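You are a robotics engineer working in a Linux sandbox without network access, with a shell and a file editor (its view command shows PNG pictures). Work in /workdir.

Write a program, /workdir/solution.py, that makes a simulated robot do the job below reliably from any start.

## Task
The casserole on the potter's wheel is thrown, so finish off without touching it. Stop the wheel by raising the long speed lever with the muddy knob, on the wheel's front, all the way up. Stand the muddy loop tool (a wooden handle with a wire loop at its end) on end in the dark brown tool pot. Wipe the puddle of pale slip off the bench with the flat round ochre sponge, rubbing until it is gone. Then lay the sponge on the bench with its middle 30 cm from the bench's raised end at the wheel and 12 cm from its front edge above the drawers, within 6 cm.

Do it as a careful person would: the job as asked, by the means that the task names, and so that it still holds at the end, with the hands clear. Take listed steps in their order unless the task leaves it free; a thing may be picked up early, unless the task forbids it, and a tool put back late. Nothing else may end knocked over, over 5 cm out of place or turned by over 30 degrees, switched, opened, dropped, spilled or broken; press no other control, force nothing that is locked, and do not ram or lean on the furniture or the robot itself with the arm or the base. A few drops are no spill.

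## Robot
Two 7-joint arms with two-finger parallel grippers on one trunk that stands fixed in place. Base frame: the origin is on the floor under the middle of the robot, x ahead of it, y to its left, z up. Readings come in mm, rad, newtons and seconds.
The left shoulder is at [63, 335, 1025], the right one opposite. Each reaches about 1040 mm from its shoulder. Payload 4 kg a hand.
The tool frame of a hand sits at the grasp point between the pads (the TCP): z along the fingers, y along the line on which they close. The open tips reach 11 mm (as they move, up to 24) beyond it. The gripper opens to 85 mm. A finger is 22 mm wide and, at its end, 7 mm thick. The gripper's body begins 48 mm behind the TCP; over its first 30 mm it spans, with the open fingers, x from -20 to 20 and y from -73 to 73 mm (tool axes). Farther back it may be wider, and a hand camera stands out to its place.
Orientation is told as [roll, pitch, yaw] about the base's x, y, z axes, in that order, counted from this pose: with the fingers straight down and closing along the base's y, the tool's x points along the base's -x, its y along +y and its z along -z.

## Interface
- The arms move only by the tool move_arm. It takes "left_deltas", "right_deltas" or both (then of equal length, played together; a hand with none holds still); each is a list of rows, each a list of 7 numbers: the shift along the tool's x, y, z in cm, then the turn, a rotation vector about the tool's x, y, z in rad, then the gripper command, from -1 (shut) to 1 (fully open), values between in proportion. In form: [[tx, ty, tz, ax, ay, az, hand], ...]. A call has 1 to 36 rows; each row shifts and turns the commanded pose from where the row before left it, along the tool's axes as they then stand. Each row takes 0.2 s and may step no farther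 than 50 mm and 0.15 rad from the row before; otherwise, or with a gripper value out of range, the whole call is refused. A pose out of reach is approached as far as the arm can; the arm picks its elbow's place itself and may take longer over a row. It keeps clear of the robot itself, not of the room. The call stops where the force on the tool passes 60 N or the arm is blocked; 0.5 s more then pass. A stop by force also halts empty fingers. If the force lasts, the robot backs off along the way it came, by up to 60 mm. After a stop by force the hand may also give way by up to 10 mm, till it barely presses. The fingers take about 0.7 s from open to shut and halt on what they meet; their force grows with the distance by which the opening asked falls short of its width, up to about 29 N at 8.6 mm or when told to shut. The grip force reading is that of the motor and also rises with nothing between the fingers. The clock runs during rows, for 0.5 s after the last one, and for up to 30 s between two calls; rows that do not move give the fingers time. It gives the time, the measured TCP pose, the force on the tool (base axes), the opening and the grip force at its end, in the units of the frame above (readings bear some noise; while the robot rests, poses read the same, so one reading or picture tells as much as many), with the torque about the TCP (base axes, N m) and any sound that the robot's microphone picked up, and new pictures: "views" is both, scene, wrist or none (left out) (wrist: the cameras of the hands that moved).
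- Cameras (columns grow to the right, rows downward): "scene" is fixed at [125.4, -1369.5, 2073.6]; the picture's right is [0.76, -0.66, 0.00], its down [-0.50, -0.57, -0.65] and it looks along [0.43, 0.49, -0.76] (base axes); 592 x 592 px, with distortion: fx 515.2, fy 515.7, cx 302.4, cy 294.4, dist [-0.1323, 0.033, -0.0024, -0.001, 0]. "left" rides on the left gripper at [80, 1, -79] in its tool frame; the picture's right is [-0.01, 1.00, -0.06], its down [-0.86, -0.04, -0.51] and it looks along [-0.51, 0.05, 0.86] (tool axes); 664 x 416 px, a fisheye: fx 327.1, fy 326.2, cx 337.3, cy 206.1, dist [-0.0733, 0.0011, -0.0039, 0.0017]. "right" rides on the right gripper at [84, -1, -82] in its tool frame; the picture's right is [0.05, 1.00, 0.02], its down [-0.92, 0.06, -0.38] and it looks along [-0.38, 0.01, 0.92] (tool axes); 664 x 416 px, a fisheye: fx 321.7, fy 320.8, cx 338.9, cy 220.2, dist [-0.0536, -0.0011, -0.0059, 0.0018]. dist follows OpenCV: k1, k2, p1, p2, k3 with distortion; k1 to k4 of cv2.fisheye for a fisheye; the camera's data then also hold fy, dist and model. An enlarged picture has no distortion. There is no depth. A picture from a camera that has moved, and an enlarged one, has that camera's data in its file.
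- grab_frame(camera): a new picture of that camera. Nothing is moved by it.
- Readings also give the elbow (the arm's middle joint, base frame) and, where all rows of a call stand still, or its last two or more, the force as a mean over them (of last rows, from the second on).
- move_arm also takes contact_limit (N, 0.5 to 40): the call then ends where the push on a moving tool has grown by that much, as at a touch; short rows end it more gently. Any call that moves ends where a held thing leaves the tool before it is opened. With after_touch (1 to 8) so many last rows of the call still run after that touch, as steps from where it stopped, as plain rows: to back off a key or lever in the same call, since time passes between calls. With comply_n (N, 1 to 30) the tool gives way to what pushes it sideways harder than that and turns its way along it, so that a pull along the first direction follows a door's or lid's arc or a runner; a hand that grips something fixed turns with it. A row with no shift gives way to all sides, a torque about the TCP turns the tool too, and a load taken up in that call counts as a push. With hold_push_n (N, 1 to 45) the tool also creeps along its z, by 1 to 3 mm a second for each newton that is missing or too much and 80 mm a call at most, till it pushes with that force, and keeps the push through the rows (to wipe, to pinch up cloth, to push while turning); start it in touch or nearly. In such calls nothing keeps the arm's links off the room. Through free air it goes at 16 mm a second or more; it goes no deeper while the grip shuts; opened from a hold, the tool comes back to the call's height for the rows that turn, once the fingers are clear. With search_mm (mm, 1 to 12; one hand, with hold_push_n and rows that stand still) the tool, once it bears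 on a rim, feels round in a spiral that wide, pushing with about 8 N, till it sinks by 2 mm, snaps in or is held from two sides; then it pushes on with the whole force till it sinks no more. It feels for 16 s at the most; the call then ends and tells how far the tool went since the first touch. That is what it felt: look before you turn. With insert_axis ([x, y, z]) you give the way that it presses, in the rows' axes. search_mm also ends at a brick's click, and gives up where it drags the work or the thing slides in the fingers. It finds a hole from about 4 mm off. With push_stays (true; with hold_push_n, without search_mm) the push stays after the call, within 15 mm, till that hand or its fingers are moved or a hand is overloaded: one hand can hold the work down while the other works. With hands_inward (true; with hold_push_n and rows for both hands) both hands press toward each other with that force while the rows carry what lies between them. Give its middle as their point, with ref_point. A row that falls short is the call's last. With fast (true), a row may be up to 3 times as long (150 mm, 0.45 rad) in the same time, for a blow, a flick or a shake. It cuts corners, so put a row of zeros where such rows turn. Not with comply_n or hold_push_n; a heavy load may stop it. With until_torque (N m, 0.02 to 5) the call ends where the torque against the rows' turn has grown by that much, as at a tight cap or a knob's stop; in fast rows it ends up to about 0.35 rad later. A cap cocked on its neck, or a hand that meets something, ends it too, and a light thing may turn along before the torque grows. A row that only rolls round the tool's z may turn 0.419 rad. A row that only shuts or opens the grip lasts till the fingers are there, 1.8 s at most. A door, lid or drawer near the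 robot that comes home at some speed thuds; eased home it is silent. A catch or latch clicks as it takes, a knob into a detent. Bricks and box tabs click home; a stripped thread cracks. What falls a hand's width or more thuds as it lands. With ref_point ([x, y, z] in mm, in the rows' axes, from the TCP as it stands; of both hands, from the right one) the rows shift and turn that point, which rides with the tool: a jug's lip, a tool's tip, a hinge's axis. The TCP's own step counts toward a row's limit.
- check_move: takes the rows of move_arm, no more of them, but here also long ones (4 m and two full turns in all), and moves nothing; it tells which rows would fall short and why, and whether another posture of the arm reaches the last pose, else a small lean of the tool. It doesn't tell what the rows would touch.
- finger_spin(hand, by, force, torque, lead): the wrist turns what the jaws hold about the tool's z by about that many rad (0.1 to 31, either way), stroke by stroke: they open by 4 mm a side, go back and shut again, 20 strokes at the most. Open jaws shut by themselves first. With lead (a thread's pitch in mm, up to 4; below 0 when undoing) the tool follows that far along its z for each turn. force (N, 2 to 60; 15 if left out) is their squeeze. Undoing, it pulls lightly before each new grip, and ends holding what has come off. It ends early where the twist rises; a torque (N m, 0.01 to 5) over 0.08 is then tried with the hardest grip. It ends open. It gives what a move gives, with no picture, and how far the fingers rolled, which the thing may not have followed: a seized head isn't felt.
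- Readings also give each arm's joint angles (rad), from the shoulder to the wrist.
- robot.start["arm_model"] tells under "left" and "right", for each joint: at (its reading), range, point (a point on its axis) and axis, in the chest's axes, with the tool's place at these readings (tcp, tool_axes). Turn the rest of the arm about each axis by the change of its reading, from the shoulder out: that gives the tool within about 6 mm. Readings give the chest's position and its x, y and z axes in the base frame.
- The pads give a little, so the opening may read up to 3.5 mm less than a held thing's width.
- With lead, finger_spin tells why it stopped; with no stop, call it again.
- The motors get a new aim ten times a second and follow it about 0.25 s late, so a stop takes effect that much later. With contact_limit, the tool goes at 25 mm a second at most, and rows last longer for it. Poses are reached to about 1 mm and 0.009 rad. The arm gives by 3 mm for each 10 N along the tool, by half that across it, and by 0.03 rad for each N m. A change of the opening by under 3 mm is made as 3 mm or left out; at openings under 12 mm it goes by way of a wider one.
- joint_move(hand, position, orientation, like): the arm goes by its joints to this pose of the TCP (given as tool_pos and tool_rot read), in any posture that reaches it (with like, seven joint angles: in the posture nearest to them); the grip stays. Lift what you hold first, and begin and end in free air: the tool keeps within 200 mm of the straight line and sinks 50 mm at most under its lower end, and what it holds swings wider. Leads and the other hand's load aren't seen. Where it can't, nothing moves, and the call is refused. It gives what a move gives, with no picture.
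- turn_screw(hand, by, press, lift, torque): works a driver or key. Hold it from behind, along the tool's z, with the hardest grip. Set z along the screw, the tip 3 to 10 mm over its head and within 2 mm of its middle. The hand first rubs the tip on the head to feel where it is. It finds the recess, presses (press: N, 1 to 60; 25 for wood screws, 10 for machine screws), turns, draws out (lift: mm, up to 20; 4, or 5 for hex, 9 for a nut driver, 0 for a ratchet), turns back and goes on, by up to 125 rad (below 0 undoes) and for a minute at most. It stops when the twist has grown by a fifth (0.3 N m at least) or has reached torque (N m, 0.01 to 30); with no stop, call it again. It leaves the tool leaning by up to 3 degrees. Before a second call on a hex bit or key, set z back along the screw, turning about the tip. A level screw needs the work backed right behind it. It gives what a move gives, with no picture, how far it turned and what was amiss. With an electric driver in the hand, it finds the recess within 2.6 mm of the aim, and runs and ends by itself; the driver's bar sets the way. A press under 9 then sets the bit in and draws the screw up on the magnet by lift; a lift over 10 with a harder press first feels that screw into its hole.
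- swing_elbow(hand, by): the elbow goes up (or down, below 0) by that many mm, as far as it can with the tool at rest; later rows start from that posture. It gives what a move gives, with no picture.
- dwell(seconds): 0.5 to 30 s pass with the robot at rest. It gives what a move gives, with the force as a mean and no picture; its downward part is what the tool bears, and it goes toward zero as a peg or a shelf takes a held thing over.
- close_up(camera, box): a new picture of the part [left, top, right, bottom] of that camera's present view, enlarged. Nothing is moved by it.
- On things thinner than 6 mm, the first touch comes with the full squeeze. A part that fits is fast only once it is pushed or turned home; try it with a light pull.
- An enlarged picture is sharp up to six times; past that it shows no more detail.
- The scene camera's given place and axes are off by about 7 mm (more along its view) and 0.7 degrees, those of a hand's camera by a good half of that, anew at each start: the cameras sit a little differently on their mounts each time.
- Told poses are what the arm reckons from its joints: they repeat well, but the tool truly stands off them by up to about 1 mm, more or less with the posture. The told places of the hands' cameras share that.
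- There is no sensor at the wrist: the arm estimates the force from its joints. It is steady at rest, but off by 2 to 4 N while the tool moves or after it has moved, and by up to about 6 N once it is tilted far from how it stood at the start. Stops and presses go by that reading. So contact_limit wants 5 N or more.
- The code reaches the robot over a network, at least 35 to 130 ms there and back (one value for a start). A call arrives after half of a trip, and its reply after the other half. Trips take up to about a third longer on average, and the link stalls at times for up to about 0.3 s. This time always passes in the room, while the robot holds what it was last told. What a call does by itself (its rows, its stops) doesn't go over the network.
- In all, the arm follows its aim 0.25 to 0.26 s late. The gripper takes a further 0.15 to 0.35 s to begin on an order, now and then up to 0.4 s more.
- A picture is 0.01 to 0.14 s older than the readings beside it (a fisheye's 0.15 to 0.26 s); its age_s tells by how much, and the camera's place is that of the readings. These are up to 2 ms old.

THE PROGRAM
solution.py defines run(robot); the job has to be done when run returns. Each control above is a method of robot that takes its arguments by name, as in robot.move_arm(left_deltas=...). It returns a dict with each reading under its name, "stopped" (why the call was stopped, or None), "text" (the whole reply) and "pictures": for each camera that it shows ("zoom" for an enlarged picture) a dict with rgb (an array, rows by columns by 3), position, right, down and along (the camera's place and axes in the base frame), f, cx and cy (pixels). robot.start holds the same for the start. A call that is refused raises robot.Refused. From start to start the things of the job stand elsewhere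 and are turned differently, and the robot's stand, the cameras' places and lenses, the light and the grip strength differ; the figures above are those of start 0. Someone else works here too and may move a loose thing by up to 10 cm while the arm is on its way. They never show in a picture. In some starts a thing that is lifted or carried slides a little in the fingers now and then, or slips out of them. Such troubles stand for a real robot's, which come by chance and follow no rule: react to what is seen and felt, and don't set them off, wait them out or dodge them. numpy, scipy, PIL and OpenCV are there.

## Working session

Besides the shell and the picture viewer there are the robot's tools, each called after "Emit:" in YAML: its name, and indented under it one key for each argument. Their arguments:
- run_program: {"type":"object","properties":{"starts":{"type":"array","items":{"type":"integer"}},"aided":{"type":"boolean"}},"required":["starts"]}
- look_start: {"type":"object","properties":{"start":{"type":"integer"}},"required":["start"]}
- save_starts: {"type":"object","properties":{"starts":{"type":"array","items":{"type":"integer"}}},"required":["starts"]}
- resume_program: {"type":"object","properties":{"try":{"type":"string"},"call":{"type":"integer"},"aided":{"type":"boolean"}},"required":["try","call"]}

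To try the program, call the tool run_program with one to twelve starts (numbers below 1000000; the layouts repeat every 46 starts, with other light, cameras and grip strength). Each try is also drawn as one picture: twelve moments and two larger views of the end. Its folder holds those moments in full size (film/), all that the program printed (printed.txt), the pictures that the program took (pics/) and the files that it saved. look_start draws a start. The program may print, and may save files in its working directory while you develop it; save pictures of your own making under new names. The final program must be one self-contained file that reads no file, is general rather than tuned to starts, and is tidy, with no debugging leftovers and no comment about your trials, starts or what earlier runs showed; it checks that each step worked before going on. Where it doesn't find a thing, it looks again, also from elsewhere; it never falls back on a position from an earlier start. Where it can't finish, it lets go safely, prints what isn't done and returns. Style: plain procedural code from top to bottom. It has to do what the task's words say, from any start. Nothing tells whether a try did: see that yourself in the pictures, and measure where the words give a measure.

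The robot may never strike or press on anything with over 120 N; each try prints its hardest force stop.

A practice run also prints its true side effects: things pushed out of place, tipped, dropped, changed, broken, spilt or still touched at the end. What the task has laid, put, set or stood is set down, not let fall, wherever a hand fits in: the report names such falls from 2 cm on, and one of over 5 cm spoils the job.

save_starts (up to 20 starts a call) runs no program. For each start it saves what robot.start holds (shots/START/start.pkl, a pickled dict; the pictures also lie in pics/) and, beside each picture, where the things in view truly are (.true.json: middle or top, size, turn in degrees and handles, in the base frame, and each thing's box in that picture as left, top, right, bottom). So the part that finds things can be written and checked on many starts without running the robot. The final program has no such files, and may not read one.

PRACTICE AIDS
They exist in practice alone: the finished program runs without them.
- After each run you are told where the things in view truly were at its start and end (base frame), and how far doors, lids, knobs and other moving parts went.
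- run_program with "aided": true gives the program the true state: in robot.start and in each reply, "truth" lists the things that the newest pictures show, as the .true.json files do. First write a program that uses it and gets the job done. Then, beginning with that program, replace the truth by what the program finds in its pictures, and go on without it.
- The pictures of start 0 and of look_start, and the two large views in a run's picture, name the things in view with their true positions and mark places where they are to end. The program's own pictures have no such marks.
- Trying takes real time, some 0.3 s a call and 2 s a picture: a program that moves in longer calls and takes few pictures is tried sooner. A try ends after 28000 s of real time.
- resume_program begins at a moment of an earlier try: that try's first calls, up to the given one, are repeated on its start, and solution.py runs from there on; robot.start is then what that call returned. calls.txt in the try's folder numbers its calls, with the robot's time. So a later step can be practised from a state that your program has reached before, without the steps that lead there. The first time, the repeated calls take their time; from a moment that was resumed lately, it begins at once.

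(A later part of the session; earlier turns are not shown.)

View /workdir/my/a.png

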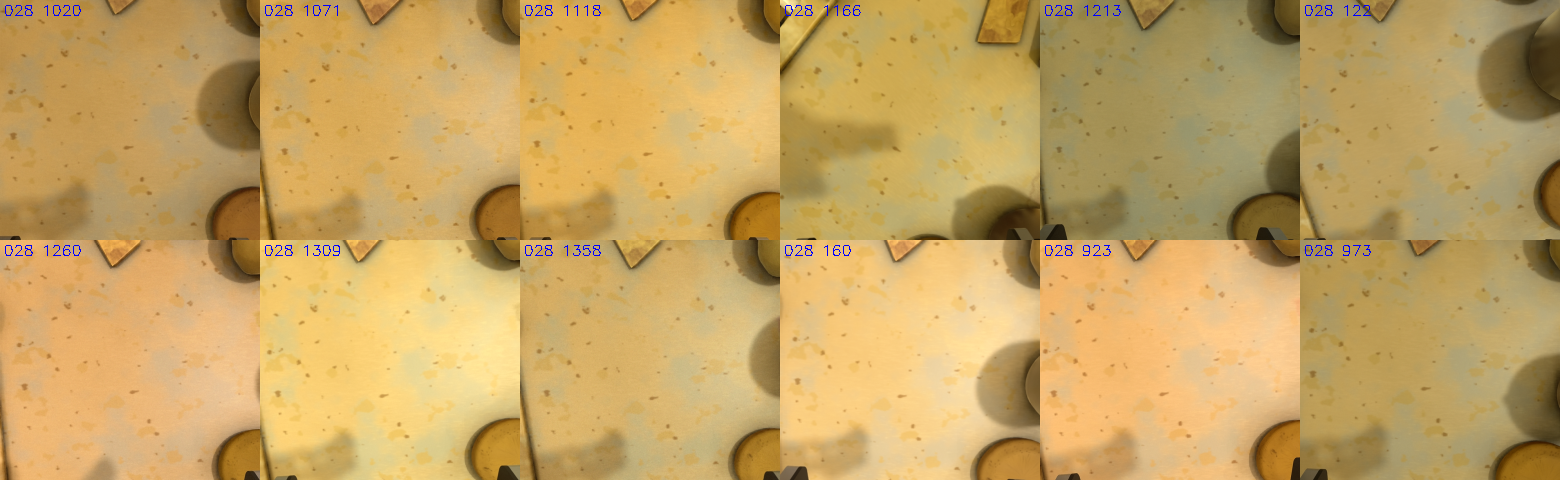

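```bash
cd /workdir && cat lastpics.py && cat src/a_head.py src/b_move.py
```

```text
import glob,sys,cv2,numpy as np
ims=[]
for d in sorted(sum((glob.glob('runs/'+a) for a in sys.argv[1:]),[])):
    f=sorted(glob.glob(d+'/pics/*zoom*.png'))[-1]
    im=cv2.resize(cv2.imread(f),(260,240),interpolation=cv2.INTER_AREA); cv2.putText(im,d[5:].replace('_start',' '),(3,15),0,.5,(255,0,0)); ims.append(im)
while len(ims)%6: ims.append(0*ims[0])
cv2.imwrite('my/a.png',np.vstack([np.hstack(ims[i:i+6]) for i in range(0,len(ims),6)]))
"""Finish off at the potter's wheel: stop it, put the loop tool away, wipe the bench.

Lengths are in mm and angles in rad. Once the bench is found, all places are in its frame: the
origin is the front corner of its top at the raised end, x runs from the front edge to the wall,
y along the front edge toward the wheel, z up. A pose is a 4 x 4 matrix. The dict `job` holds
the robot, its last readings and what has been found so far.
"""
from itertools import product

import cv2
import numpy as np
from scipy import ndimage
from scipy.spatial import KDTree
from scipy.spatial.transform import Rotation

HANDS = ("left", "right")
X, Y, Z = np.eye(3)
DEG = np.pi / 180
FINGERS_DOWN = np.diag([-1.0, 1.0, -1.0])
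OPEN, AROUND_TOOL, SQUEEZED, NEARLY_SHUT = 85.0, 42.0, 50.0, 14.0
CAMERA = np.array([82.0, 0.0, -82.0])
NO_LOAD = np.zeros((0, 5))
ATTEMPTS = 8
HEADINGS = np.arange(-120, 121, 10) * DEG
PRESSES = np.array([6, 6, 10, 10, 14]) * DEG
FIELD = 61 * DEG
WRIST_TO_TCP, ARM_LENGTH = 310.0, 735.0
REST = np.array([-1.23, 0.0, 0.0, 1.8, -0.68, 1.57, 1.97])

# Sizes of the things.
ROD_RADIUS, KNOB_RADIUS, KNOB_MIDDLE, KNOB_STRAIGHT = 6.5, 17.0, 190.0, 9.0
LEVER_UP = 32.3 * DEG
TOOL_LENGTH, HANDLE_LENGTH, HANDLE_RADIUS = 130.0, 81.0, 7.5
TOOL_BALLS = np.array([[along, 0, 0, 10, 12] for along in (20, 50, 80)], float)
POT_RADIUS, POT_WALL, POT_HEIGHT, POT_FLOOR = 47.0, 5.0, 115.0, 10.0
SPONGE_RADIUS, SPONGE_HEIGHT = 43.0, 25.0
SPONGE_GOAL = np.array([120.0, -300.0])

# The build of the work place: it tells where to look and what to keep clear of.
BENCH_HEIGHT = 715.0
LIP_WIDTH, LIP_HEIGHT = 26.0, 7.0
TRAY_FRONT = 258.0
LEVER_MOUNT = np.array([238.0, 143.0, -182.0])
KEEP_OUT = np.array([
    [[0, -2000, -800], [900, 0, 0]],           # bench
    [[-40, -2000, -800], [0, -80, -90]],       # drawer handles
    [[0, -26, 0], [450, 0, 7]],                # raised end
    [[272, -26, 0], [318, 0, 20]],             # clay on the raised end
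    [[256, 0, -110], [700, 475, -28]],         # splash tray
    [[272, 0, -800], [700, 465, -100]],        # wheel housing
    [[320, 100, -100], [620, 400, 165]],       # casserole
    [[330, -2000, 0], [900, -268, 95]],        # low things at the back of the bench
    [[405, -268, 0], [900, 0, 40]],
    [[240, -2000, 0], [900, -480, 25]],
    [[510, -2000, 0], [900, 70, 270]],         # tall things at the wall
], float)
BENCH_CELLS = np.mgrid[3:420, -640:-28, 0:1][..., 0].transpose(1, 2, 0).astype(float)
SWEEP = [(130, -280, 0), (250, -160, 30), (220, -420, 10),     # x, y and slant (degrees) of
         (90, -130, 10), (110, -300, 35), (120, -520, 10)]     # looks that cover the bench

# The robot's own body, in the base frame.
TRUNK = np.array([
    [[-100, -100, 0], [100, 100, 700]],        # column
    [[-200, -445, 690], [175, 445, 745]],      # plate
    [[-125, -35, 745], [-55, 35, 1450]],       # neck
    [[-150, -100, 1450], [0, 100, 1700]],      # head
    [[15, -375, 745], [105, -285, 1070]],      # feet of the arms
    [[15, 285, 745], [105, 375, 1070]],
], float)


class Mishap(Exception):
    """An attempt at a step went wrong."""
# ---------------------------------------------------------------- poses

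def shift(v):
    T = np.eye(4)
    T[:len(v), 3] = v
    return T


def turn(axis, angle):
    T = np.eye(4)
    T[:3, :3] = Rotation.from_rotvec(axis * angle).as_matrix()
    return T


def apply(T, points):
    return np.asarray(points, float) @ T[:3, :3].T + T[:3, 3]


def norm(v):
    return np.linalg.norm(v, axis=-1)


def unit(v):
    return v / norm(v)[..., None]


def toward(heading):
    return np.array([np.cos(heading), np.sin(heading)])


def facing(heading, tilt):
    """Fingers leaning from straight down toward the heading, the camera on that side."""
    return turn(Z, heading) @ turn(Y, -tilt) @ turn(X, np.pi)


def tip_reach(width):
    """How far the finger tips reach beyond the TCP at this opening."""
    return np.sqrt(57.15 ** 2 - (width / 2 - 6.2) ** 2) - 33.15


def hand_balls(width):
    """The hand as balls in the tool frame: x, y, z, radius, clearance wanted."""
    tip, half = tip_reach(width), width / 2
    side = np.array([
        [7.5, half + 3.5, tip - 3.5, 3.5, 2], [-7.5, half + 3.5, tip - 3.5, 3.5, 2],
        [0, half + 6, tip - 18, 10, 4], [0, half + 6, tip - 32, 11, 4],
        [0, half + 7, tip - 46, 14, 5], [0, half + 20, tip - 50, 13, 6],
        [0, half / 2 + 38, -55, 14, 8], [0, 57, -78, 14, 8],
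        [0, half / 2 + 8, -48, 19, 8], [0, 22, -72, 21, 10], [58, 28, -153, 24, 15]])
    middle = [[0, 0, z, 41, 20] for z in (-125, -160, -200, -245)]
    middle += [[-42, 0, -98, 17, 10], [82, 0, -100, 21, 15], [55, 0, -115, 12, 15]]
    return np.vstack([side, side * [1, -1, 1, 1, 1], middle])


def lowest_tip(T, width):
    tips = hand_balls(width)
    tips = tips[tips[:, 3] < 4]
    return (apply(T, tips[:, :3])[:, 2] - tips[:, 3]).min()


def tips_at(place, attitude, width, height):
    """The pose with the pads' ends over a place and their lowest corner at this height."""
    T = shift(place) @ attitude @ shift([0, 0, 8 - tip_reach(width)])
    return shift([0, 0, height - lowest_tip(T, width)]) @ T


def raised(T, height):
    """The pose moved straight up to this height, unless it is higher already."""
    return shift([0, 0, max(0.0, height - T[2, 3])]) @ T


# ---------------------------------------------------------------- arm model

def arm_chain(job, hand, q):
    """Tool poses, joint axes and joint points for rows of joint angles."""
    model = job["robot"].start["arm_model"][hand]
    chest = shift(job["now"]["chest position"])
    chest[:3, :3] = np.transpose(job["now"]["chest axes"])
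    T = np.tile(np.linalg.inv(job["bench"]) @ chest, (len(q), 1, 1))
    axes, points = [], []
    for axis, point, angle in zip(np.array(model["axis"]), np.array(model["point"]),
                                  (q - model["at"]).T):
        axes.append(T[:, :3, :3] @ axis)
        points.append(T[:, :3, :3] @ point + T[:, :3, 3])
        joint = np.tile(np.eye(4), (len(q), 1, 1))
        joint[:, :3, :3] = Rotation.from_rotvec(np.outer(angle, axis)).as_matrix()
        joint[:, :3, 3] = point - joint[:, :3, :3] @ point
        T = T @ joint
    tool = shift(model["tcp"])
    tool[:3, :3] = np.transpose(model["tool_axes"])
    return T @ tool, np.stack(axes, 1), np.stack(points, 1)


def pose_gap(A, B):
    """Shift and rotation vector that lead from poses A to poses B."""
    spin = Rotation.from_matrix(B[..., :3, :3] @ np.swapaxes(A[..., :3, :3], -1, -2))
    return B[..., :3, 3] - A[..., :3, 3], spin.as_rotvec()


def between(A, B, part):
    way, spin = pose_gap(A, B)
    T = A.copy()
    T[..., :3, :3] = Rotation.from_rotvec(spin * part).as_matrix() @ A[..., :3, :3]
    T[..., :3, 3] += way * part
    return T


def solve(job, hand, q, goals, rounds):
    """Damped least-squares steps of the joints toward the goal poses."""
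    for _ in range(rounds):
        T, axes, points = arm_chain(job, hand, q)
        way, spin = pose_gap(T, goals)
        Jt = np.concatenate([np.cross(axes, T[:, None, :3, 3] - points) / 1000, axes], 2)
        gap = np.concatenate([way / 1000, spin], 1)[..., None]
        step = (Jt @ np.linalg.solve(np.swapaxes(Jt, 1, 2) @ Jt + 2e-4 * np.eye(6), gap))[..., 0]
        q = q + step / np.maximum(1, np.abs(step).max(1, keepdims=True) / 0.6)
    return q


def box_distance(boxes, points):
    beyond = np.maximum(boxes[:, 0] - points[..., None, :], points[..., None, :] - boxes[:, 1])
    return norm(np.maximum(beyond, 0)).min(-1)


def free_space(job, points, berth=0.0):
    """Distance from points to the furniture, the trunk and (less a berth) the wall of the pot."""
    free = np.minimum(box_distance(KEEP_OUT, points),
                      box_distance(TRUNK, apply(job["bench"], points)))
    if job["pot"] is not None:
        out = norm(points[..., :2] - job["pot"]) - POT_RADIUS
        top = POT_FLOOR + TOOL_LENGTH
        if not job["pot_filled"]:
            out, top = np.maximum(out, -out - POT_WALL), POT_HEIGHT
        over = np.maximum(points[..., 2] - top, 0)
        free = np.minimum(free, np.hypot(np.maximum(out, 0), over) - berth)
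    return free


def crowding(job, T, balls, berth=0.0):
    """0 where the hand has the clearance it wants, 1 where it touches."""
    centres = balls[:, :3] @ np.swapaxes(T[..., :3, :3], -1, -2) + T[..., None, :3, 3]
    clearance = free_space(job, centres, berth) - balls[:, 3]
    return np.maximum(0, 1 - (clearance / balls[:, 4]).min(-1))


def limbs(job, hand, q):
    """Tool poses, and six points each along the upper arm, the forearm and the hand."""
    T, _, points = arm_chain(job, hand, q)
    ends = np.concatenate([points[:, 1::2], T[:, None, :3, 3]], 1)
    return T, np.linspace(ends[:, :-1], ends[:, 1:], 6, axis=2).reshape(len(q), -1, 3)


def strain(job, hand, q, balls, goals=None, berth=0.0):
    """0 for an easy posture, 1 or more at a collision, a joint's end or a missed goal."""
    T, arm = limbs(job, hand, q)
    _, resting = limbs(job, HANDS[1 - HANDS.index(hand)], REST[None])
    apart = norm(arm[:, 6:, None] - resting) - np.repeat([135, 135, 180], 6)
    low, high = np.transpose(job["robot"].start["arm_model"][hand]["range"])
    worst = [crowding(job, T, balls, berth), 1 - apart.min((1, 2)) / 50,
             1 - (free_space(job, arm[:, 6:12]).min(1) - 65) / 50,
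             1 - (np.minimum(q - low, high - q).min(1) - 0.05) / 0.3]
    if goals is not None:
        way, spin = pose_gap(T, goals)
        worst.append(norm(way) / 4 + norm(spin) / 0.03 - 0.25)
    return np.max(worst, 0)


def follow(job, hand, q, goals, balls, steps, berth=0.0):
    """Play straight moves through: the last posture, the worst strain, the joints' travel.

    Away from the ends of a move the pot is given a berth, as a fast arm strays from its line.
    """
    start = arm_chain(job, hand, q)[0]
    way, spin = pose_gap(start, goals)
    length = norm(way) + 200 * norm(spin)
    worst = travel = np.zeros(len(q))
    for part in np.arange(1, steps + 1) / steps:
        aim, before = between(start, goals, part), q
        q = solve(job, hand, q, aim, 3)
        wide = np.minimum(berth, 0.15 * min(part, 1 - part) * length)[:, None]
        worst = np.maximum(worst, strain(job, hand, q, balls, aim, wide))
        travel = travel + np.abs(q - before).max(1)
    whirl = travel / (0.3 + length / 100)
    return q, np.maximum(worst, 2 * whirl - 1.3), travel


def swing(job, hand, q, goals, balls):
    """The same for moves by the joints, which may not stray far from the straight line."""
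    first, last = arm_chain(job, hand, q)[0][:, :3, 3], arm_chain(job, hand, goals)[0][:, :3, 3]
    worst = np.zeros(len(q))
    for part in np.arange(1, 11) / 10:
        posture = q + (goals - q) * part
        at = arm_chain(job, hand, posture)[0][:, :3, 3]
        sunk = np.minimum(first[:, 2], last[:, 2]) - at[:, 2]
        astray = norm(first + (last - first) * part - at)
        worst = np.max([worst, strain(job, hand, posture, balls, berth=15), sunk / 20 - 1.2,
                        astray / 50 - 3], 0)
    return goals, worst, np.abs(goals - q).max(1)


def stretch(job, hand, T):
    """Near 0 where the wrist is within easy reach, 1 at arm's length or close to the shoulder."""
    shoulder = arm_chain(job, hand, REST[None])[2][0, 1]
    far = norm(T[..., :3, 3] - WRIST_TO_TCP * T[..., :3, 2] - shoulder)
    return np.max([((far - 520) / 450) ** 2, 1 - (ARM_LENGTH - 2 - far) / 30, (320 - far) / 55], 0)


def unease(job, hand, T, width):
    """A quick guess at the strain of hand poses, without solving for the joints."""
    return np.maximum(stretch(job, hand, T), crowding(job, T, hand_balls(width)))


def plan(job, hand, routes, costs, width):
    """Ways for this hand to play one of the routes: (cost, hand, route's index, posture).

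    The posture is that to swing into by the joints, or None to go there in a straight line.
    """
    balls = hand_balls(width)
    on_the_way = np.vstack([hand_balls(job["width"][hand]), job["load"]])
    rough = unease(job, hand, routes, width).max(1)
    costs = costs + 3 * rough ** 2
    picks = [i for i in np.argsort(costs) if rough[i] < 1][:70]
    if not picks:
        return []
    routes, now = routes[picks], np.tile(job["now"][hand + "_joint angles"], (len(picks), 1))
    ways = []
    for seed in [None, *product((-0.7, 0.0, 0.7), (1.0, -1.0))]:
        if seed is None:
            first, worst, travel = follow(job, hand, now, routes[:, 0], on_the_way, 14, 20)
        else:
            q = np.tile([0, 0.8, seed[0], 1.5, 0, seed[1], 0], (len(picks), 1))
            q = (solve(job, hand, q, routes[:, 0], 18) + np.pi) % (2 * np.pi) - np.pi
            first, worst, travel = swing(job, hand, now, q, on_the_way)
            worst = np.maximum(worst, strain(job, hand, q, on_the_way, routes[:, 0]))
            lowest = np.minimum(pose(job, hand)[2, 3], routes[:, 0, 2, 3])
            travel = travel + np.where(lowest < 110, 12.0, 1.5)
        q = first
        for leg in range(1, routes.shape[1]):
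            q, more, _ = follow(job, hand, q, routes[:, leg], balls, 4)
            worst = np.maximum(worst, more)
        total = costs[picks] + 4 * worst ** 2 + 0.15 * travel + 0.2 * first[:, 2] ** 2
        ways += [(total[k], hand, picks[k], None if seed is None else first[k])
                 for k in np.flatnonzero(worst < 1)]
    return ways


# ---------------------------------------------------------------- moving

def pose(job, hand):
    T, angles = shift(job["now"][hand + "_tool_pos"]), job["now"][hand + "_tool_rot"]
    T[:3, :3] = Rotation.from_euler("xyz", angles).as_matrix() @ FINGERS_DOWN
    return np.linalg.inv(job["bench"]) @ T


def opening(job, hand):
    return job["now"][hand + "_gripper_width"]


def play(job, hand, rows, **options):
    """Play rows of move_arm; tell why they were stopped, or None."""
    for first in range(0, len(rows), 36):
        part = {hand + "_deltas": np.array(rows[first:first + 36], float).tolist()}
        job["now"] = job["robot"].move_arm(**part, **options)
        if job["now"]["stopped"]:
            return job["now"]["stopped"]
    return None


def move(job, hand, poses, step=40.0, **options):
    """Go through the poses in straight lines, `step` mm a row."""
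    rows, last = [], pose(job, hand)
    for goal in poses:
        way, spin = pose_gap(last, goal)
        count, start = int(max(norm(way) / step, norm(spin) / 0.13)) + 1, last
        for k in range(1, count + 1):
            T = between(start, goal, k / count)
            way, spin = pose_gap(np.eye(4), np.linalg.inv(last) @ T)
            rows.append([*way / 10, *spin, 2 * job["width"][hand] / OPEN - 1])
            last = T
    return play(job, hand, rows, **options)


def arrived(job, hand, T):
    way, spin = pose_gap(pose(job, hand), T)
    return norm(way) < 8 and norm(spin) < 0.06


def check_arrival(job, hand, T):
    """Each time that a hand is stopped or falls short again, the other one gains in favour."""
    if job["now"]["stopped"] or not arrived(job, hand, T):
        job["handicap"][hand] += job["attempt"]
        raise Mishap(job["now"]["stopped"] or "the arm fell short")


def go(job, hand, poses, step=40.0, **options):
    """A move that is to meet nothing and lose nothing."""
    move(job, hand, poses, step, **options)
    check_arrival(job, hand, poses[-1])


def creep(job, hand, poses):
    """The same close to loose things, which may have been moved: slow, and ended by a touch."""
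    go(job, hand, poses, 5, contact_limit=15)


def set_fingers(job, hand, width):
    job["width"][hand] = width
    play(job, hand, [[0, 0, 0, 0, 0, 0, 2 * width / OPEN - 1]] * 2)


def ease_fingers(job, hand, width):
    """Change the opening bit by bit, and move the hand so that the tips keep their depth."""
    widths = 110 - np.geomspace(110 - job["width"][hand], 110 - width, 6)
    job["width"][hand] = width
    rows = []
    for before, after in zip(widths, widths[1:]):
        order = min(1.0, 2 * after / OPEN - 1)
        rows += [[0, 0, 0, 0, 0, 0, order],
                 [0, 0, (tip_reach(before) - tip_reach(after)) / 10, 0, 0, 0, order]]
    play(job, hand, rows)


def swing_to(job, hand, T, posture):
    T = job["bench"] @ T
    angles = Rotation.from_matrix(T[:3, :3] @ FINGERS_DOWN).as_euler("xyz")
    job["now"] = job["robot"].joint_move(hand=hand, position=T[:3, 3].tolist(),
                                         orientation=angles.tolist(),
                                         like=[float(a) for a in posture])


def rest(job, hand):
    """Bring an arm up beside the trunk, from where its camera looks over the work place."""
    T = arm_chain(job, hand, REST[None])[0][0]
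    if job["busy"] == hand:
        job["busy"] = None
        move(job, hand, [raised(pose(job, hand), 220)])
    for _ in range(3):
        try:
            swing_to(job, hand, T, REST)
            break
        except job["robot"].Refused:
            here = pose(job, hand)
            move(job, hand, [raised(between(here, T, 0.4), min(T[2, 3], here[2, 3] + 200))])


def rank_ways(job, routes, costs, width):
    """The ways of both hands to play one of the routes, the cheapest first.

    The costs are one list for both hands or a list for each. With every failed attempt they are
    stirred a little more, so that another way gets its turn.
    """
    ways = []
    stir = np.random.default_rng(job["attempt"]).random((len(HANDS), len(routes)))
    for hand, own in zip(HANDS, costs + 0.25 * max(0, job["attempt"] - 1) * stir):
        if len(job["load"]) and hand != job["busy"]:
            continue
        change = 0.0 if job["busy"] in (hand, None) else 0.4
        across = apply(job["bench"], routes[0, -1, :3, 3])[1] * (1 if hand == "right" else -1)
        own = own + change + max(0, across) / 400 + job["handicap"][hand]
        ways += plan(job, hand, routes, own, width)
    return sorted(ways, key=lambda way: way[0])


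def approach(job, what, routes, costs, width):
    """Choose a hand and one of the routes, and go to its first pose: (hand, route's index)."""
    routes = np.array(routes)
    ways = rank_ways(job, routes, costs, width)
    for height in (110, 190):
        if not ways and job["busy"] and pose(job, job["busy"])[2, 3] < height:
            go(job, job["busy"], [raised(pose(job, job["busy"]), height)], 25)
            print("   raised to", height)  #dbg
            ways = rank_ways(job, routes, costs, width)
    for _, hand, index, posture in ways[:12]:
        if job["busy"] not in (hand, None):
            rest(job, job["busy"])
        job["busy"] = hand
        try:
            if posture is None:
                move(job, hand, [routes[index, 0]])
            else:
                swing_to(job, hand, routes[index, 0], posture)
        except job["robot"].Refused:
            continue
        check_arrival(job, hand, routes[index, 0])
        print("   approach", what, hand, "swing" if posture is not None else "", "%.1f" % _)  #dbg
        return hand, index
    raise Mishap("no arm reaches " + what)
```

```bash
cd /workdir && cat src/c_see.py
```

```text
# ---------------------------------------------------------------- pictures

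def to_pixels(view, points):
    """Column and row at which a camera sees points of the base frame."""
    q = (points - view["position"]) @ np.transpose([view["right"], view["down"], view["along"]])
    off = norm(q[..., :2]) + 1e-9
    angle = np.arctan2(off, q[..., 2])
    out, terms = angle, list(view.get("dist", []))
    if view.get("model") != "fisheye":
        out, terms = np.tan(np.minimum(angle, FIELD)), terms[:2]
    out = out * np.polyval(terms[::-1] + [1], out ** 2)
    focal = np.array([view["f"], view.get("fy", view["f"])])
    pixels = q[..., :2] * (out / off)[..., None] * focal + [view["cx"], view["cy"]]
    return np.where(angle[..., None] < FIELD, pixels, -1000.0)


def blank(view, points):
    """Mark as unseen (NaN) what lies behind a body with these corners in the base frame."""
    outline = to_pixels(view, points)
    outline = outline[outline[..., 0] != -1000].clip(-9999, 9999).astype(np.int32)
    if len(outline):
        cv2.fillConvexPoly(view["colours"], cv2.convexHull(outline), (np.nan,) * 3)


def make_view(job, shot, camera):
    """A picture that is blank where the camera's own hand or its load hide the room."""
    view = dict(shot, shot=shot, camera=camera, colours=shot["rgb"].astype(np.float32))
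    if camera in HANDS:
        T = job["bench"] @ pose(job, camera)
        view["position"] = shot["position"] + T[:3, :3] @ job["camera_error"][camera]
        load = job["load"] if camera == job["busy"] else NO_LOAD
        balls = np.vstack([hand_balls(opening(job, camera)), load])
        for ball in balls[balls[:, 2] > -80]:
            blank(view, apply(T, ball[:3]) + (ball[3] + 2) * unit(grid(*[[-3, -1, 1, 3]] * 3)))
    return view


def without_pot(job, view):
    view = dict(view, colours=view["colours"].copy())
    if job["pot"] is not None:
        foot = [*job["pot"], 0] + (POT_RADIUS + 1) * circle(24)
        blank(view, apply(job["bench"], [foot, foot + POT_HEIGHT * Z]))
    return view


def picture(job, camera):
    """A new view, taken once the arm has settled: pictures are older than their readings."""
    job["now"] = job["robot"].dwell(seconds=0.5)
    return make_view(job, job["robot"].grab_frame(camera=camera)["pictures"][camera], camera)


def close_up(job, view, place, radius):
    """An enlarged picture of a place in the camera's present view."""
    rim = to_pixels(view, apply(job["bench"], place + radius * circle(16)))
    rim = np.clip(rim[rim[:, 0] > -1000], 0, np.array(view["rgb"].shape[1::-1]) - 1)
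    if len(rim) == 0 or np.ptp(rim, axis=0).min() < 20:
        return view
    box = [int(side) for side in (*rim.min(0), *rim.max(0))]
    shot = job["robot"].close_up(camera=view["camera"], box=box)["pictures"]["zoom"]
    return make_view(job, shot, view["camera"])


def grid(*axes):
    return np.stack(np.meshgrid(*axes, indexing="ij"), -1).astype(float)


def circle(count):
    angles = np.arange(count) * 2 * np.pi / count
    return np.stack([np.cos(angles), np.sin(angles), 0 * angles], -1)


def sample(job, view, points):
    """The colours that a view shows at points."""
    pixels = to_pixels(view, apply(job["bench"], points)).astype(np.float32)
    colours = cv2.remap(view["colours"], pixels.reshape(len(points), -1, 2), None,
                        cv2.INTER_LINEAR, borderValue=(np.nan,) * 3)
    return colours.reshape(points.shape)


def eye(job, view):
    return apply(np.linalg.inv(job["bench"]), view["position"])


def on_bench(job, view, points, end=-LIP_WIDTH):
    """The same, but blank where the points are not seen against the bench's top."""
    camera = eye(job, view)
    behind = camera + (points - camera) * camera[2] / (camera[2] - points[..., 2:])
    inside = (behind[..., :1] > 3) & (behind[..., 1:2] < end)
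    return np.where(inside, sample(job, view, points), np.nan)


def light(colours):
    return np.log(colours.mean(-1) + 15)


def pallor(colours):
    """High for the bench's top, lower for the reddish floor and for shade."""
    return 2.5 * np.log(colours[..., 1] + 40) - 1.5 * np.log(colours[..., 0] + 40)


def warmth(colours):
    """High for ochre, low for the pale slip."""
    return np.log((colours[..., :2].mean(-1) + 15) / (colours[..., 2] + 15))


def glow(colours):
    """High for the sponge, lower for what is warm but dark."""
    return warmth(colours) + 0.2 * light(colours)


def brownness(colours):
    """High for the muddy handle."""
    return warmth(colours) - 0.3 * light(colours)


def gloom(colours):
    """High for the dark brown pot."""
    return 0.3 * warmth(colours) - light(colours)


def capped(step, typical):
    """Contrasts squeezed into -1 to 1, so that no single edge prevails; 0 where unseen."""
    return np.nan_to_num(step / (np.abs(step) + typical))


def climb(score, start, spans, count=7, rounds=4):
    """Search ever finer grids for the parameters with the best score."""
    best, spans = np.array(start, float), np.array(spans, float)
    for _ in range(rounds):
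        steps = [np.linspace(-span, span, count if span else 1) for span in spans]
        rows = best + grid(*steps).reshape(-1, len(best))
        best, spans, count = rows[np.argmax(score(rows))], spans * 2 / (count - 1), 7
    return best


def placed(points, lines):
    """The points turned about z and shifted, once for each line (x, y, yaw)."""
    turns = Rotation.from_rotvec(lines * Z).as_matrix()
    return points @ np.swapaxes(turns, 1, 2) + lines[:, None] * (X + Y)


def camera_error(hand, replies):
    """How far a hand's camera sits off its told place, from where it sees the open finger tips."""
    tip, half = tip_reach(OPEN) - 1, OPEN / 2
    edges = [([-10, half, z], -X) for z in tip - np.arange(4, 27, 2)]
    edges += [([10, half + 1.5, z], X) for z in tip - np.arange(4, 27, 4)]
    edges += [([10.5, half + 6.5, z], X) for z in tip - np.arange(2, 12, 2)]
    edges += [([x, half, tip], Z) for x in np.arange(-7, 7.1, 1.4)]
    edges += [([10.5, half + y, tip], X) for y in np.arange(1, 5.6, 0.6)]
    points, outward = (np.vstack([part, part * [1, -1, 1]]) for part in np.swapaxes(edges, 0, 1))

    def score(errors):
        total = -0.02 * norm(errors) ** 2
        for reply, depth in product(replies, (0.7, 1.8)):
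            shot = reply["pictures"][hand]
            view = dict(shot, colours=np.log(shot["rgb"] + np.float32(15)))
            frame = {"bench": pose({"now": reply, "bench": np.eye(4)}, hand)}
            outer, inner = (sample(frame, view, points + side * outward - errors[:, None])
                            for side in (depth, -depth))
            total = total + capped(norm(outer - inner), 0.5).sum(1)
        return total

    return climb(score, [0, 0, 0], [13, 13, 13], 19)


# ---------------------------------------------------------------- finding the bench

def bench_outline():
    """Points on the bench's front edge and raised end, and the ways inward from them."""
    front = [[0, y, 0] for y in np.arange(-700, -39, 20)]
    end = [[x, 0, LIP_HEIGHT] for x in np.arange(10, 231, 10)]
    return np.array(front + end, float), np.array([X] * len(front) + [-Y] * len(end))


def search_bench(job, views):
    """Where the pale top and the wheel's tray stand out from the floor: a rough frame."""
    cell, reach = 6.0, 130
    xs, ys = np.arange(120, 800, cell), np.arange(-700, 450, cell)
    level = grid(*[c[0] + cell * np.arange(-reach, len(c) + reach) for c in (xs, ys)],
                 [BENCH_HEIGHT])
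    slopes = 0
    for view in views:
        colours = sample(dict(job, bench=np.eye(4)), view, level[:, :, 0])
        slope = np.stack(np.gradient(pallor(colours)), -1)
        slope = np.nan_to_num(slope / (norm(slope)[..., None] + 0.1))
        blur = 1.5 if view["camera"] in HANDS else 3.0
        slopes = slopes + blur * cv2.GaussianBlur(slope, (0, 0), blur)
    marks = list(zip(*bench_outline()))
    marks += [([TRAY_FRONT - 25, y, 0], 0.5 * X) for y in range(60, 420, 20)]
    marks += [([0, y, 0], -X) for y in range(30, 170, 20)]      # the edges end at the corner
    marks += [([x, 0, 0], Y) for x in range(-170, -29, 20)]
    points, inward = np.swapaxes(marks, 0, 1)
    found = []
    for yaw in np.arange(-70, 71) * DEG:
        cells = reach + np.round(apply(turn(Z, yaw), points) / cell).astype(int)
        votes = sum(slopes[i:i + len(xs), j:j + len(ys)] @ way[:2].astype(np.float32)
                    for (i, j, _), way in zip(cells, apply(turn(Z, yaw), inward)))
        i, j = np.unravel_index(np.argmax(votes), votes.shape)
        found.append((votes[i, j], xs[i], ys[j], yaw))
    _, x, y, yaw = max(found)
    return shift([x, y, BENCH_HEIGHT]) @ turn(Z, yaw)


def fit_bench(job, views):
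    """Fit the bench's frame to the edges of its top: (frame, share of them that was seen)."""
    points, inward = bench_outline()

    def steps(rows, depth):
        inner, outer = (np.array([pallor(sample(job, view, placed(points + side * inward, rows)))
                                  for view in views]) for side in (depth, -depth))
        return capped(inner - outer, 0.3)

    best = climb(lambda rows: (steps(rows, 6.0) + steps(rows, 2.5)).sum((0, 2)),
                 [0, 0, 0], [30, 30, 3.5 * DEG], 15, 3)
    frame = job["bench"] @ shift(best[:2]) @ turn(Z, best[2])
    return frame, (steps(best[None], 8.0).max(0) > 0.2).mean()


# ---------------------------------------------------------------- finding the lever

def lever_outline(pivots, angles, camera):
    """Points on the outline of rod and knob as a camera there sees it, and the ways outward."""
    axis = np.stack([0 * angles, np.cos(angles), np.sin(angles)], -1)[:, None]
    sight = unit(pivots[:, None] + KNOB_MIDDLE * axis - camera)
    across = unit(np.cross(axis, sight))
    marks = [(s, ROD_RADIUS, a) for s in range(35, 150, 14) for a in (90, -90)]
    marks += [(KNOB_MIDDLE + KNOB_STRAIGHT, KNOB_RADIUS, a) for a in range(-90, 91, 18)]
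    marks += [(KNOB_MIDDLE - KNOB_STRAIGHT, KNOB_RADIUS, side * a)
              for a in range(90, 145, 18) for side in (1, -1)]
    along, radius, around = np.transpose(marks)[..., None]
    outward = np.cos(around * DEG) * np.cross(sight, across) + np.sin(around * DEG) * across
    return pivots[:, None] + along * axis + radius * outward, outward


def find_lever(job, views, pivot, doubt):
    """The pale lever before the dark housing, pivoted within `doubt`: (pivot, angle) or None."""
    def steps(rows, view, depth):
        points, outward = lever_outline(rows[:, :3], rows[:, 3], eye(job, view))
        inner, outer = (pallor(sample(job, view, points + side * outward))
                        for side in (-depth, depth))
        return capped(inner - outer, 0.6)

    def score(rows):
        fit = sum(steps(rows, view, depth).sum(1) for view in views for depth in (1.5, 4.0))
        return fit - (norm(rows[:, :3] - pivot) / 12) ** 2

    best = climb(score, [*pivot, LEVER_UP / 2], [doubt, doubt, doubt, 0.6 * LEVER_UP], 11, 1)
    for reach in (0.4, 0.2, 0.1):
        best = climb(score, best, reach * np.array([doubt, doubt, doubt, 8 * DEG]), 7, 2)
    if max((steps(best[None], view, 5.0) > 0.25).mean() for view in views) < 0.6:
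        return None
    return best[:3], best[3]


# ---------------------------------------------------------------- finding the pot and the sponge

def bench_colour(job, view):
    colours = sample(job, view, grid(range(20, 330, 10), range(-600, -40, 10), [0])).reshape(-1, 3)
    colours = colours[np.isfinite(colours[:, 0])]
    return np.median(colours, 0) if len(colours) else np.full(3, np.nan)


def find_disc(job, view, measure, least, radius, height, share):
    """The level disc whose measure tops its surroundings', and the bench's by `least`, or None."""
    floor = measure(bench_colour(job, view)) + least

    def rings(centres, side):
        return centres[:, None] + (radius + side) * circle(36)

    def steps(centres):
        inner, outer = (measure(on_bench(job, view, rings(centres, side), 0)) for side in (-9, 9))
        in_the_open = box_distance(KEEP_OUT, centres * [1, 1, 0] + 15 * Z) > 0
        return np.maximum(0, capped(inner - np.fmax(outer, floor), least)) * in_the_open[:, None]

    def edge(centres):
        return sum(capped(measure(sample(job, view, rings(centres, -depth)))
                          - measure(sample(job, view, rings(centres, depth))), least)
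                   for depth in (2, 5)).sum(1)

    best = climb(lambda rows: steps(rows).sum(1), [230, -350, height], [230, 330, 0], 100, 1)
    best = climb(edge, best, [9, 9, 0], 7, 3)
    job["dbg"] = (100 * np.sort(steps(best[None])[0])[[3, 14]]).astype(int)  #dbg
    steep = unit(eye(job, view) - best)[2] > 0.45
    return best[:2] if steep and (steps(best[None]) > 0.32).mean() > share else None


def find_pot(job, view, share=0.6):
    return find_disc(job, view, gloom, 0.5, POT_RADIUS - POT_WALL, POT_HEIGHT, share)


def pot_beneath(job, view):
    """Whether the pot's dark mouth shows beside the fingers, as far as they let it."""
    mouth = [*job["pot"], POT_HEIGHT] + (POT_RADIUS - POT_WALL - 3) * circle(120)
    darker = gloom(sample(job, view, mouth)) - gloom(bench_colour(job, view))
    print("  beneath", (darker > 0.6).sum(), (darker < 0.6).sum())  #dbg
    return (darker < 0.6).sum() < 8 + 2.5 * (darker > 0.6).sum()


def find_sponge(job, view):
    return find_disc(job, without_pot(job, view), glow, 0.14, SPONGE_RADIUS, 15.0, 0.6)


# ---------------------------------------------------------------- finding the loop tool

def lying(line):
    """The pose of the tool on the bench: origin in the middle of its handle, x toward the loop."""
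    return shift([*line[:2], HANDLE_RADIUS]) @ turn(Z, line[2])


def handle_score(job, view, lines):
    """How well lines (x, y, yaw) match a mottled brown bar with bare bench on both sides."""
    points = grid(np.linspace(-33, 33, 12), [-12, -4.5, 0, 4.5, 12], [HANDLE_RADIUS])
    colours = on_bench(job, view, placed(points.reshape(-1, 3), lines))
    colours = colours.reshape(len(lines), -1, 5, 3)
    brown, bench = brownness(colours), brownness(bench_colour(job, view))
    inside = np.minimum(brown[..., 1:3].mean(-1), brown[..., 2:4].mean(-1))
    beside = np.maximum(brown[..., 0], brown[..., 4])
    mottle = np.abs(np.diff(light(colours), axis=1)) @ [-1, 0.5, 1, 0.5, -1]
    bar = capped(inside - beside - 2 * np.maximum(0, beside - bench - 0.35), 0.3).mean(1)
    mottle = capped(mottle, 0.15).mean(1)
    return 0.4 * bar + 0.6 * np.minimum(bar, mottle)


def align(job, view, line):
    """Shift a line sideways and turn it, till the handle's sides lie along it."""
    def lines(rows):
        return line + rows[:, :1] * lying(line)[:3, 1] + rows[:, 1:] * Z

    def brown(rows, side):
        half = HANDLE_RADIUS + side
        points = grid(range(-32, 33, 4), [-half, half], [HANDLE_RADIUS])
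        return brownness(on_bench(job, view, placed(points.reshape(-1, 3), lines(rows))))

    def score(rows):
        return sum(capped(brown(rows, -depth) - brown(rows, depth), 0.4) for depth in (2, 4)).sum(1)

    return lines(climb(score, [0, 0], [7, 12 * DEG], 15, 3)[None])[0]


def tool_profile(job, view, line, along):
    """Signs of the tool along a line, from -1 to 1: a brown bar, edges as wide as it, any edges."""
    strip = on_bench(job, view, apply(lying(line), grid(along, range(-26, 27), [0])[:, :, 0]))
    strip = cv2.GaussianBlur(strip, (3, 7), sigmaX=0.8, sigmaY=1.5)
    halves = np.array([strip[:, 26:], strip[:, 26::-1]])
    inside, beside = halves[:, :, 1:7].mean(2), halves[:, :, 12:15].mean(2)
    brown = warmth(inside) - warmth(beside) + 0.3 * np.abs(light(inside) - light(beside))
    edges = norm(np.diff(np.log(halves + 15), 2, axis=2)) + 0.005
    plain = np.fmin(*edges[..., 14:].mean(2))
    wide, lined = (np.log(edges[..., span].mean(2).min(0) / plain) for span in np.s_[6:9, :11])
    return np.array([capped(brown.min(0) - 0.17, 0.1), capped(wide - 0.9, 0.3),
                     capped(lined - 0.5, 0.3)])


def tool_ends(job, view, line):
    """Slide the tool, either way round, along a line to where it fits: (line, whether for sure)."""
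    along, tool = np.arange(-100, 150), np.arange(TOOL_LENGTH)
    handle, loop = tool < HANDLE_LENGTH, tool > TOOL_LENGTH - 25
    fits = []
    for turned in (line, line + np.pi * Z):
        brown, wide, lined = tool_profile(job, view, turned, along)
        of_handle = np.correlate(1.5 * brown + wide + lined, handle)
        scores = of_handle + np.correlate(wide, loop) + np.correlate(lined, ~handle)
        best = np.argmax(scores)
        fits.append((scores[best], of_handle[best],
                     turned + (along[best] + HANDLE_LENGTH / 2) * lying(turned)[:3, 0]))
    (reverse, _, _), (score, of_handle, line) = sorted(fits, key=lambda fit: fit[0])
    job["dbg"] = "%d %d" % (of_handle, score - reverse)  #dbg
    return line, of_handle > 105 and score > reverse + 15


def find_tool(job, view):
    """The loop tool on the bench: x and y of the handle's middle, yaw toward the loop; or None."""
    view, cells = without_pot(job, view), BENCH_CELLS[::3, ::3] + HANDLE_RADIUS * Z
    brown = brownness(on_bench(job, view, cells)) - brownness(bench_colour(job, view))
    brown = ndimage.uniform_filter(np.nan_to_num(brown), 3)
    narrow = brown - 1.5 * np.abs(ndimage.grey_opening(brown, 9))
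    narrow[box_distance(KEEP_OUT[3:], cells) < 25] = -1
    places = cells.reshape(-1, 3)[np.argsort(-narrow, axis=None)[:1000]] * [1, 1, 0]
    lines = np.vstack([places + yaw * Z for yaw in np.arange(0, 180, 6) * DEG])
    scores = handle_score(job, view, lines)
    for _ in range(3):
        if scores.max() < 0.22:
            break
        line = lines[np.argmax(scores)]
        scores[norm(lines[:, :2] - line[:2]) < 50] = 0
        near = without_pot(job, close_up(job, view, line * [1, 1, 0], 130))
        for _ in range(2):
            line, sure = tool_ends(job, near, align(job, near, line))
        if sure:
            return line
    return None


def tool_stays(job, view, line):
    """Whether the handle, as far as it can be seen, still lies on this line from end to end."""
    signs = tool_profile(job, view, align(job, view, line), np.arange(-72, 40))
    beyond, _, *handle = signs.reshape(3, 7, -1).mean((0, 2))
    job["dbg"] = (np.array([beyond, *handle]) * 100).astype(int)  #dbg
    return beyond < 0.25 and min(handle) > -0.15


def pot_holds_tool(job, view):
    """Whether the ochre handle shows in the pot's dark mouth."""
    radii = np.sqrt(np.linspace(3 ** 2, 37 ** 2, 20))
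    mouth = [*job["pot"], POT_HEIGHT] + radii[:, None, None] * circle(60)
    colours, bench = sample(job, view, mouth), bench_colour(job, view)
    ochre = (light(colours) > light(bench) - 0.9) & (warmth(colours) > warmth(bench) + 0.1)
    print("  ochre in pot %d" % (1000 * ochre.mean()))  #dbg
    return ochre.mean() > 0.035


# ---------------------------------------------------------------- finding the slip

def patches(mask):
    """Each patch of a mask, holes filled, in a box with some room around it: (box, patch)."""
    labels, _ = ndimage.label(mask)
    for label, box in enumerate(ndimage.find_objects(labels), 1):
        box = tuple(slice(max(0, side.start - 7), side.stop + 7) for side in box)
        if 8 < (labels[box] == label).sum() < 30000:
            yield box, ndimage.binary_fill_holes(labels[box] == label)


def find_slip(job, view):
    """Which of the BENCH_CELLS lie in sharply rimmed patches paler than the bench around them."""
    colours = cv2.GaussianBlur(sample(job, view, BENCH_CELLS), (5, 5), 1)
    bench = bench_colour(job, view)
    warm, bright = warmth(colours) - warmth(bench), light(colours) - light(bench)
    edge = norm(norm(np.stack(np.gradient(np.log(colours + 15), axis=(0, 1)), -1)))
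    rim = ndimage.maximum_filter(np.nan_to_num(edge), 7) > 0.015
    masks = [warm + 5 * edge < level for level in np.arange(-0.3, 0.15, 0.015)]
    masks += [ndimage.binary_opening(edge < level, iterations=6) for level in (0.008, 0.012, 0.016)]
    slip = np.zeros(warm.shape, bool)
    for mask in masks:
        for box, patch in patches(mask):
            away, nearest = ndimage.distance_transform_edt(~patch, return_indices=True)
            warmer, brighter = ((shade[box] - shade[box][tuple(nearest)])[(away > 3) & (away < 6)]
                                for shade in (warm, bright))
            hull = cv2.convexHull(np.argwhere(patch))
            plump = patch.sum() > max(3000, 0.9 * cv2.contourArea(hull))
            if (rim[box][away == 1].mean() > 0.85 and np.median(bright[box][patch]) > -0.4
                    and ((warmer > 0.045) & (brighter > -0.2)).mean() > (0.55 if plump else 0.9)):
                slip[box] |= away < 1.5
    return slip


def find_puddle(job, view):
    """The places (x, y) under the largest patch of slip, or None if that is no puddle."""
    labels, _ = ndimage.label(find_slip(job, view) & (box_distance(KEEP_OUT, BENCH_CELLS + Z) > 0))
    sizes = np.bincount(labels[labels > 0], minlength=1)
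    return BENCH_CELLS[labels == np.argmax(sizes), :2] if sizes.max() > 4000 else None


def find_bare_spot(job, view, used):
    """A place near the front edge where nothing lies on the bench, apart from those used."""
    spots = grid([60, 85, 110], range(-480, -79, 20), [0]).reshape(-1, 3)
    around = np.vstack([radius * circle(60) for radius in range(5, 51, 5)])
    brown = brownness(sample(job, view, spots[:, None] + around))
    brown = np.nan_to_num(brown - brownness(bench_colour(job, view)), nan=0.5)
    clutter = (np.abs(brown) ** 3).mean(1) + sum(norm(spots[:, :2] - spot) < 110 for spot in used)
    touches = np.array([shift(spot + 100 * Z) @ facing(0, 0) for spot in spots])
    far = np.minimum(*(stretch(job, hand, touches) for hand in HANDS))
    print("  clutter", (1000 * np.percentile(clutter, [0, 10, 30, 50])).round(1), far.max())  #dbg
    return spots[np.argmin(clutter + far ** 3 / 2000), :2]
```

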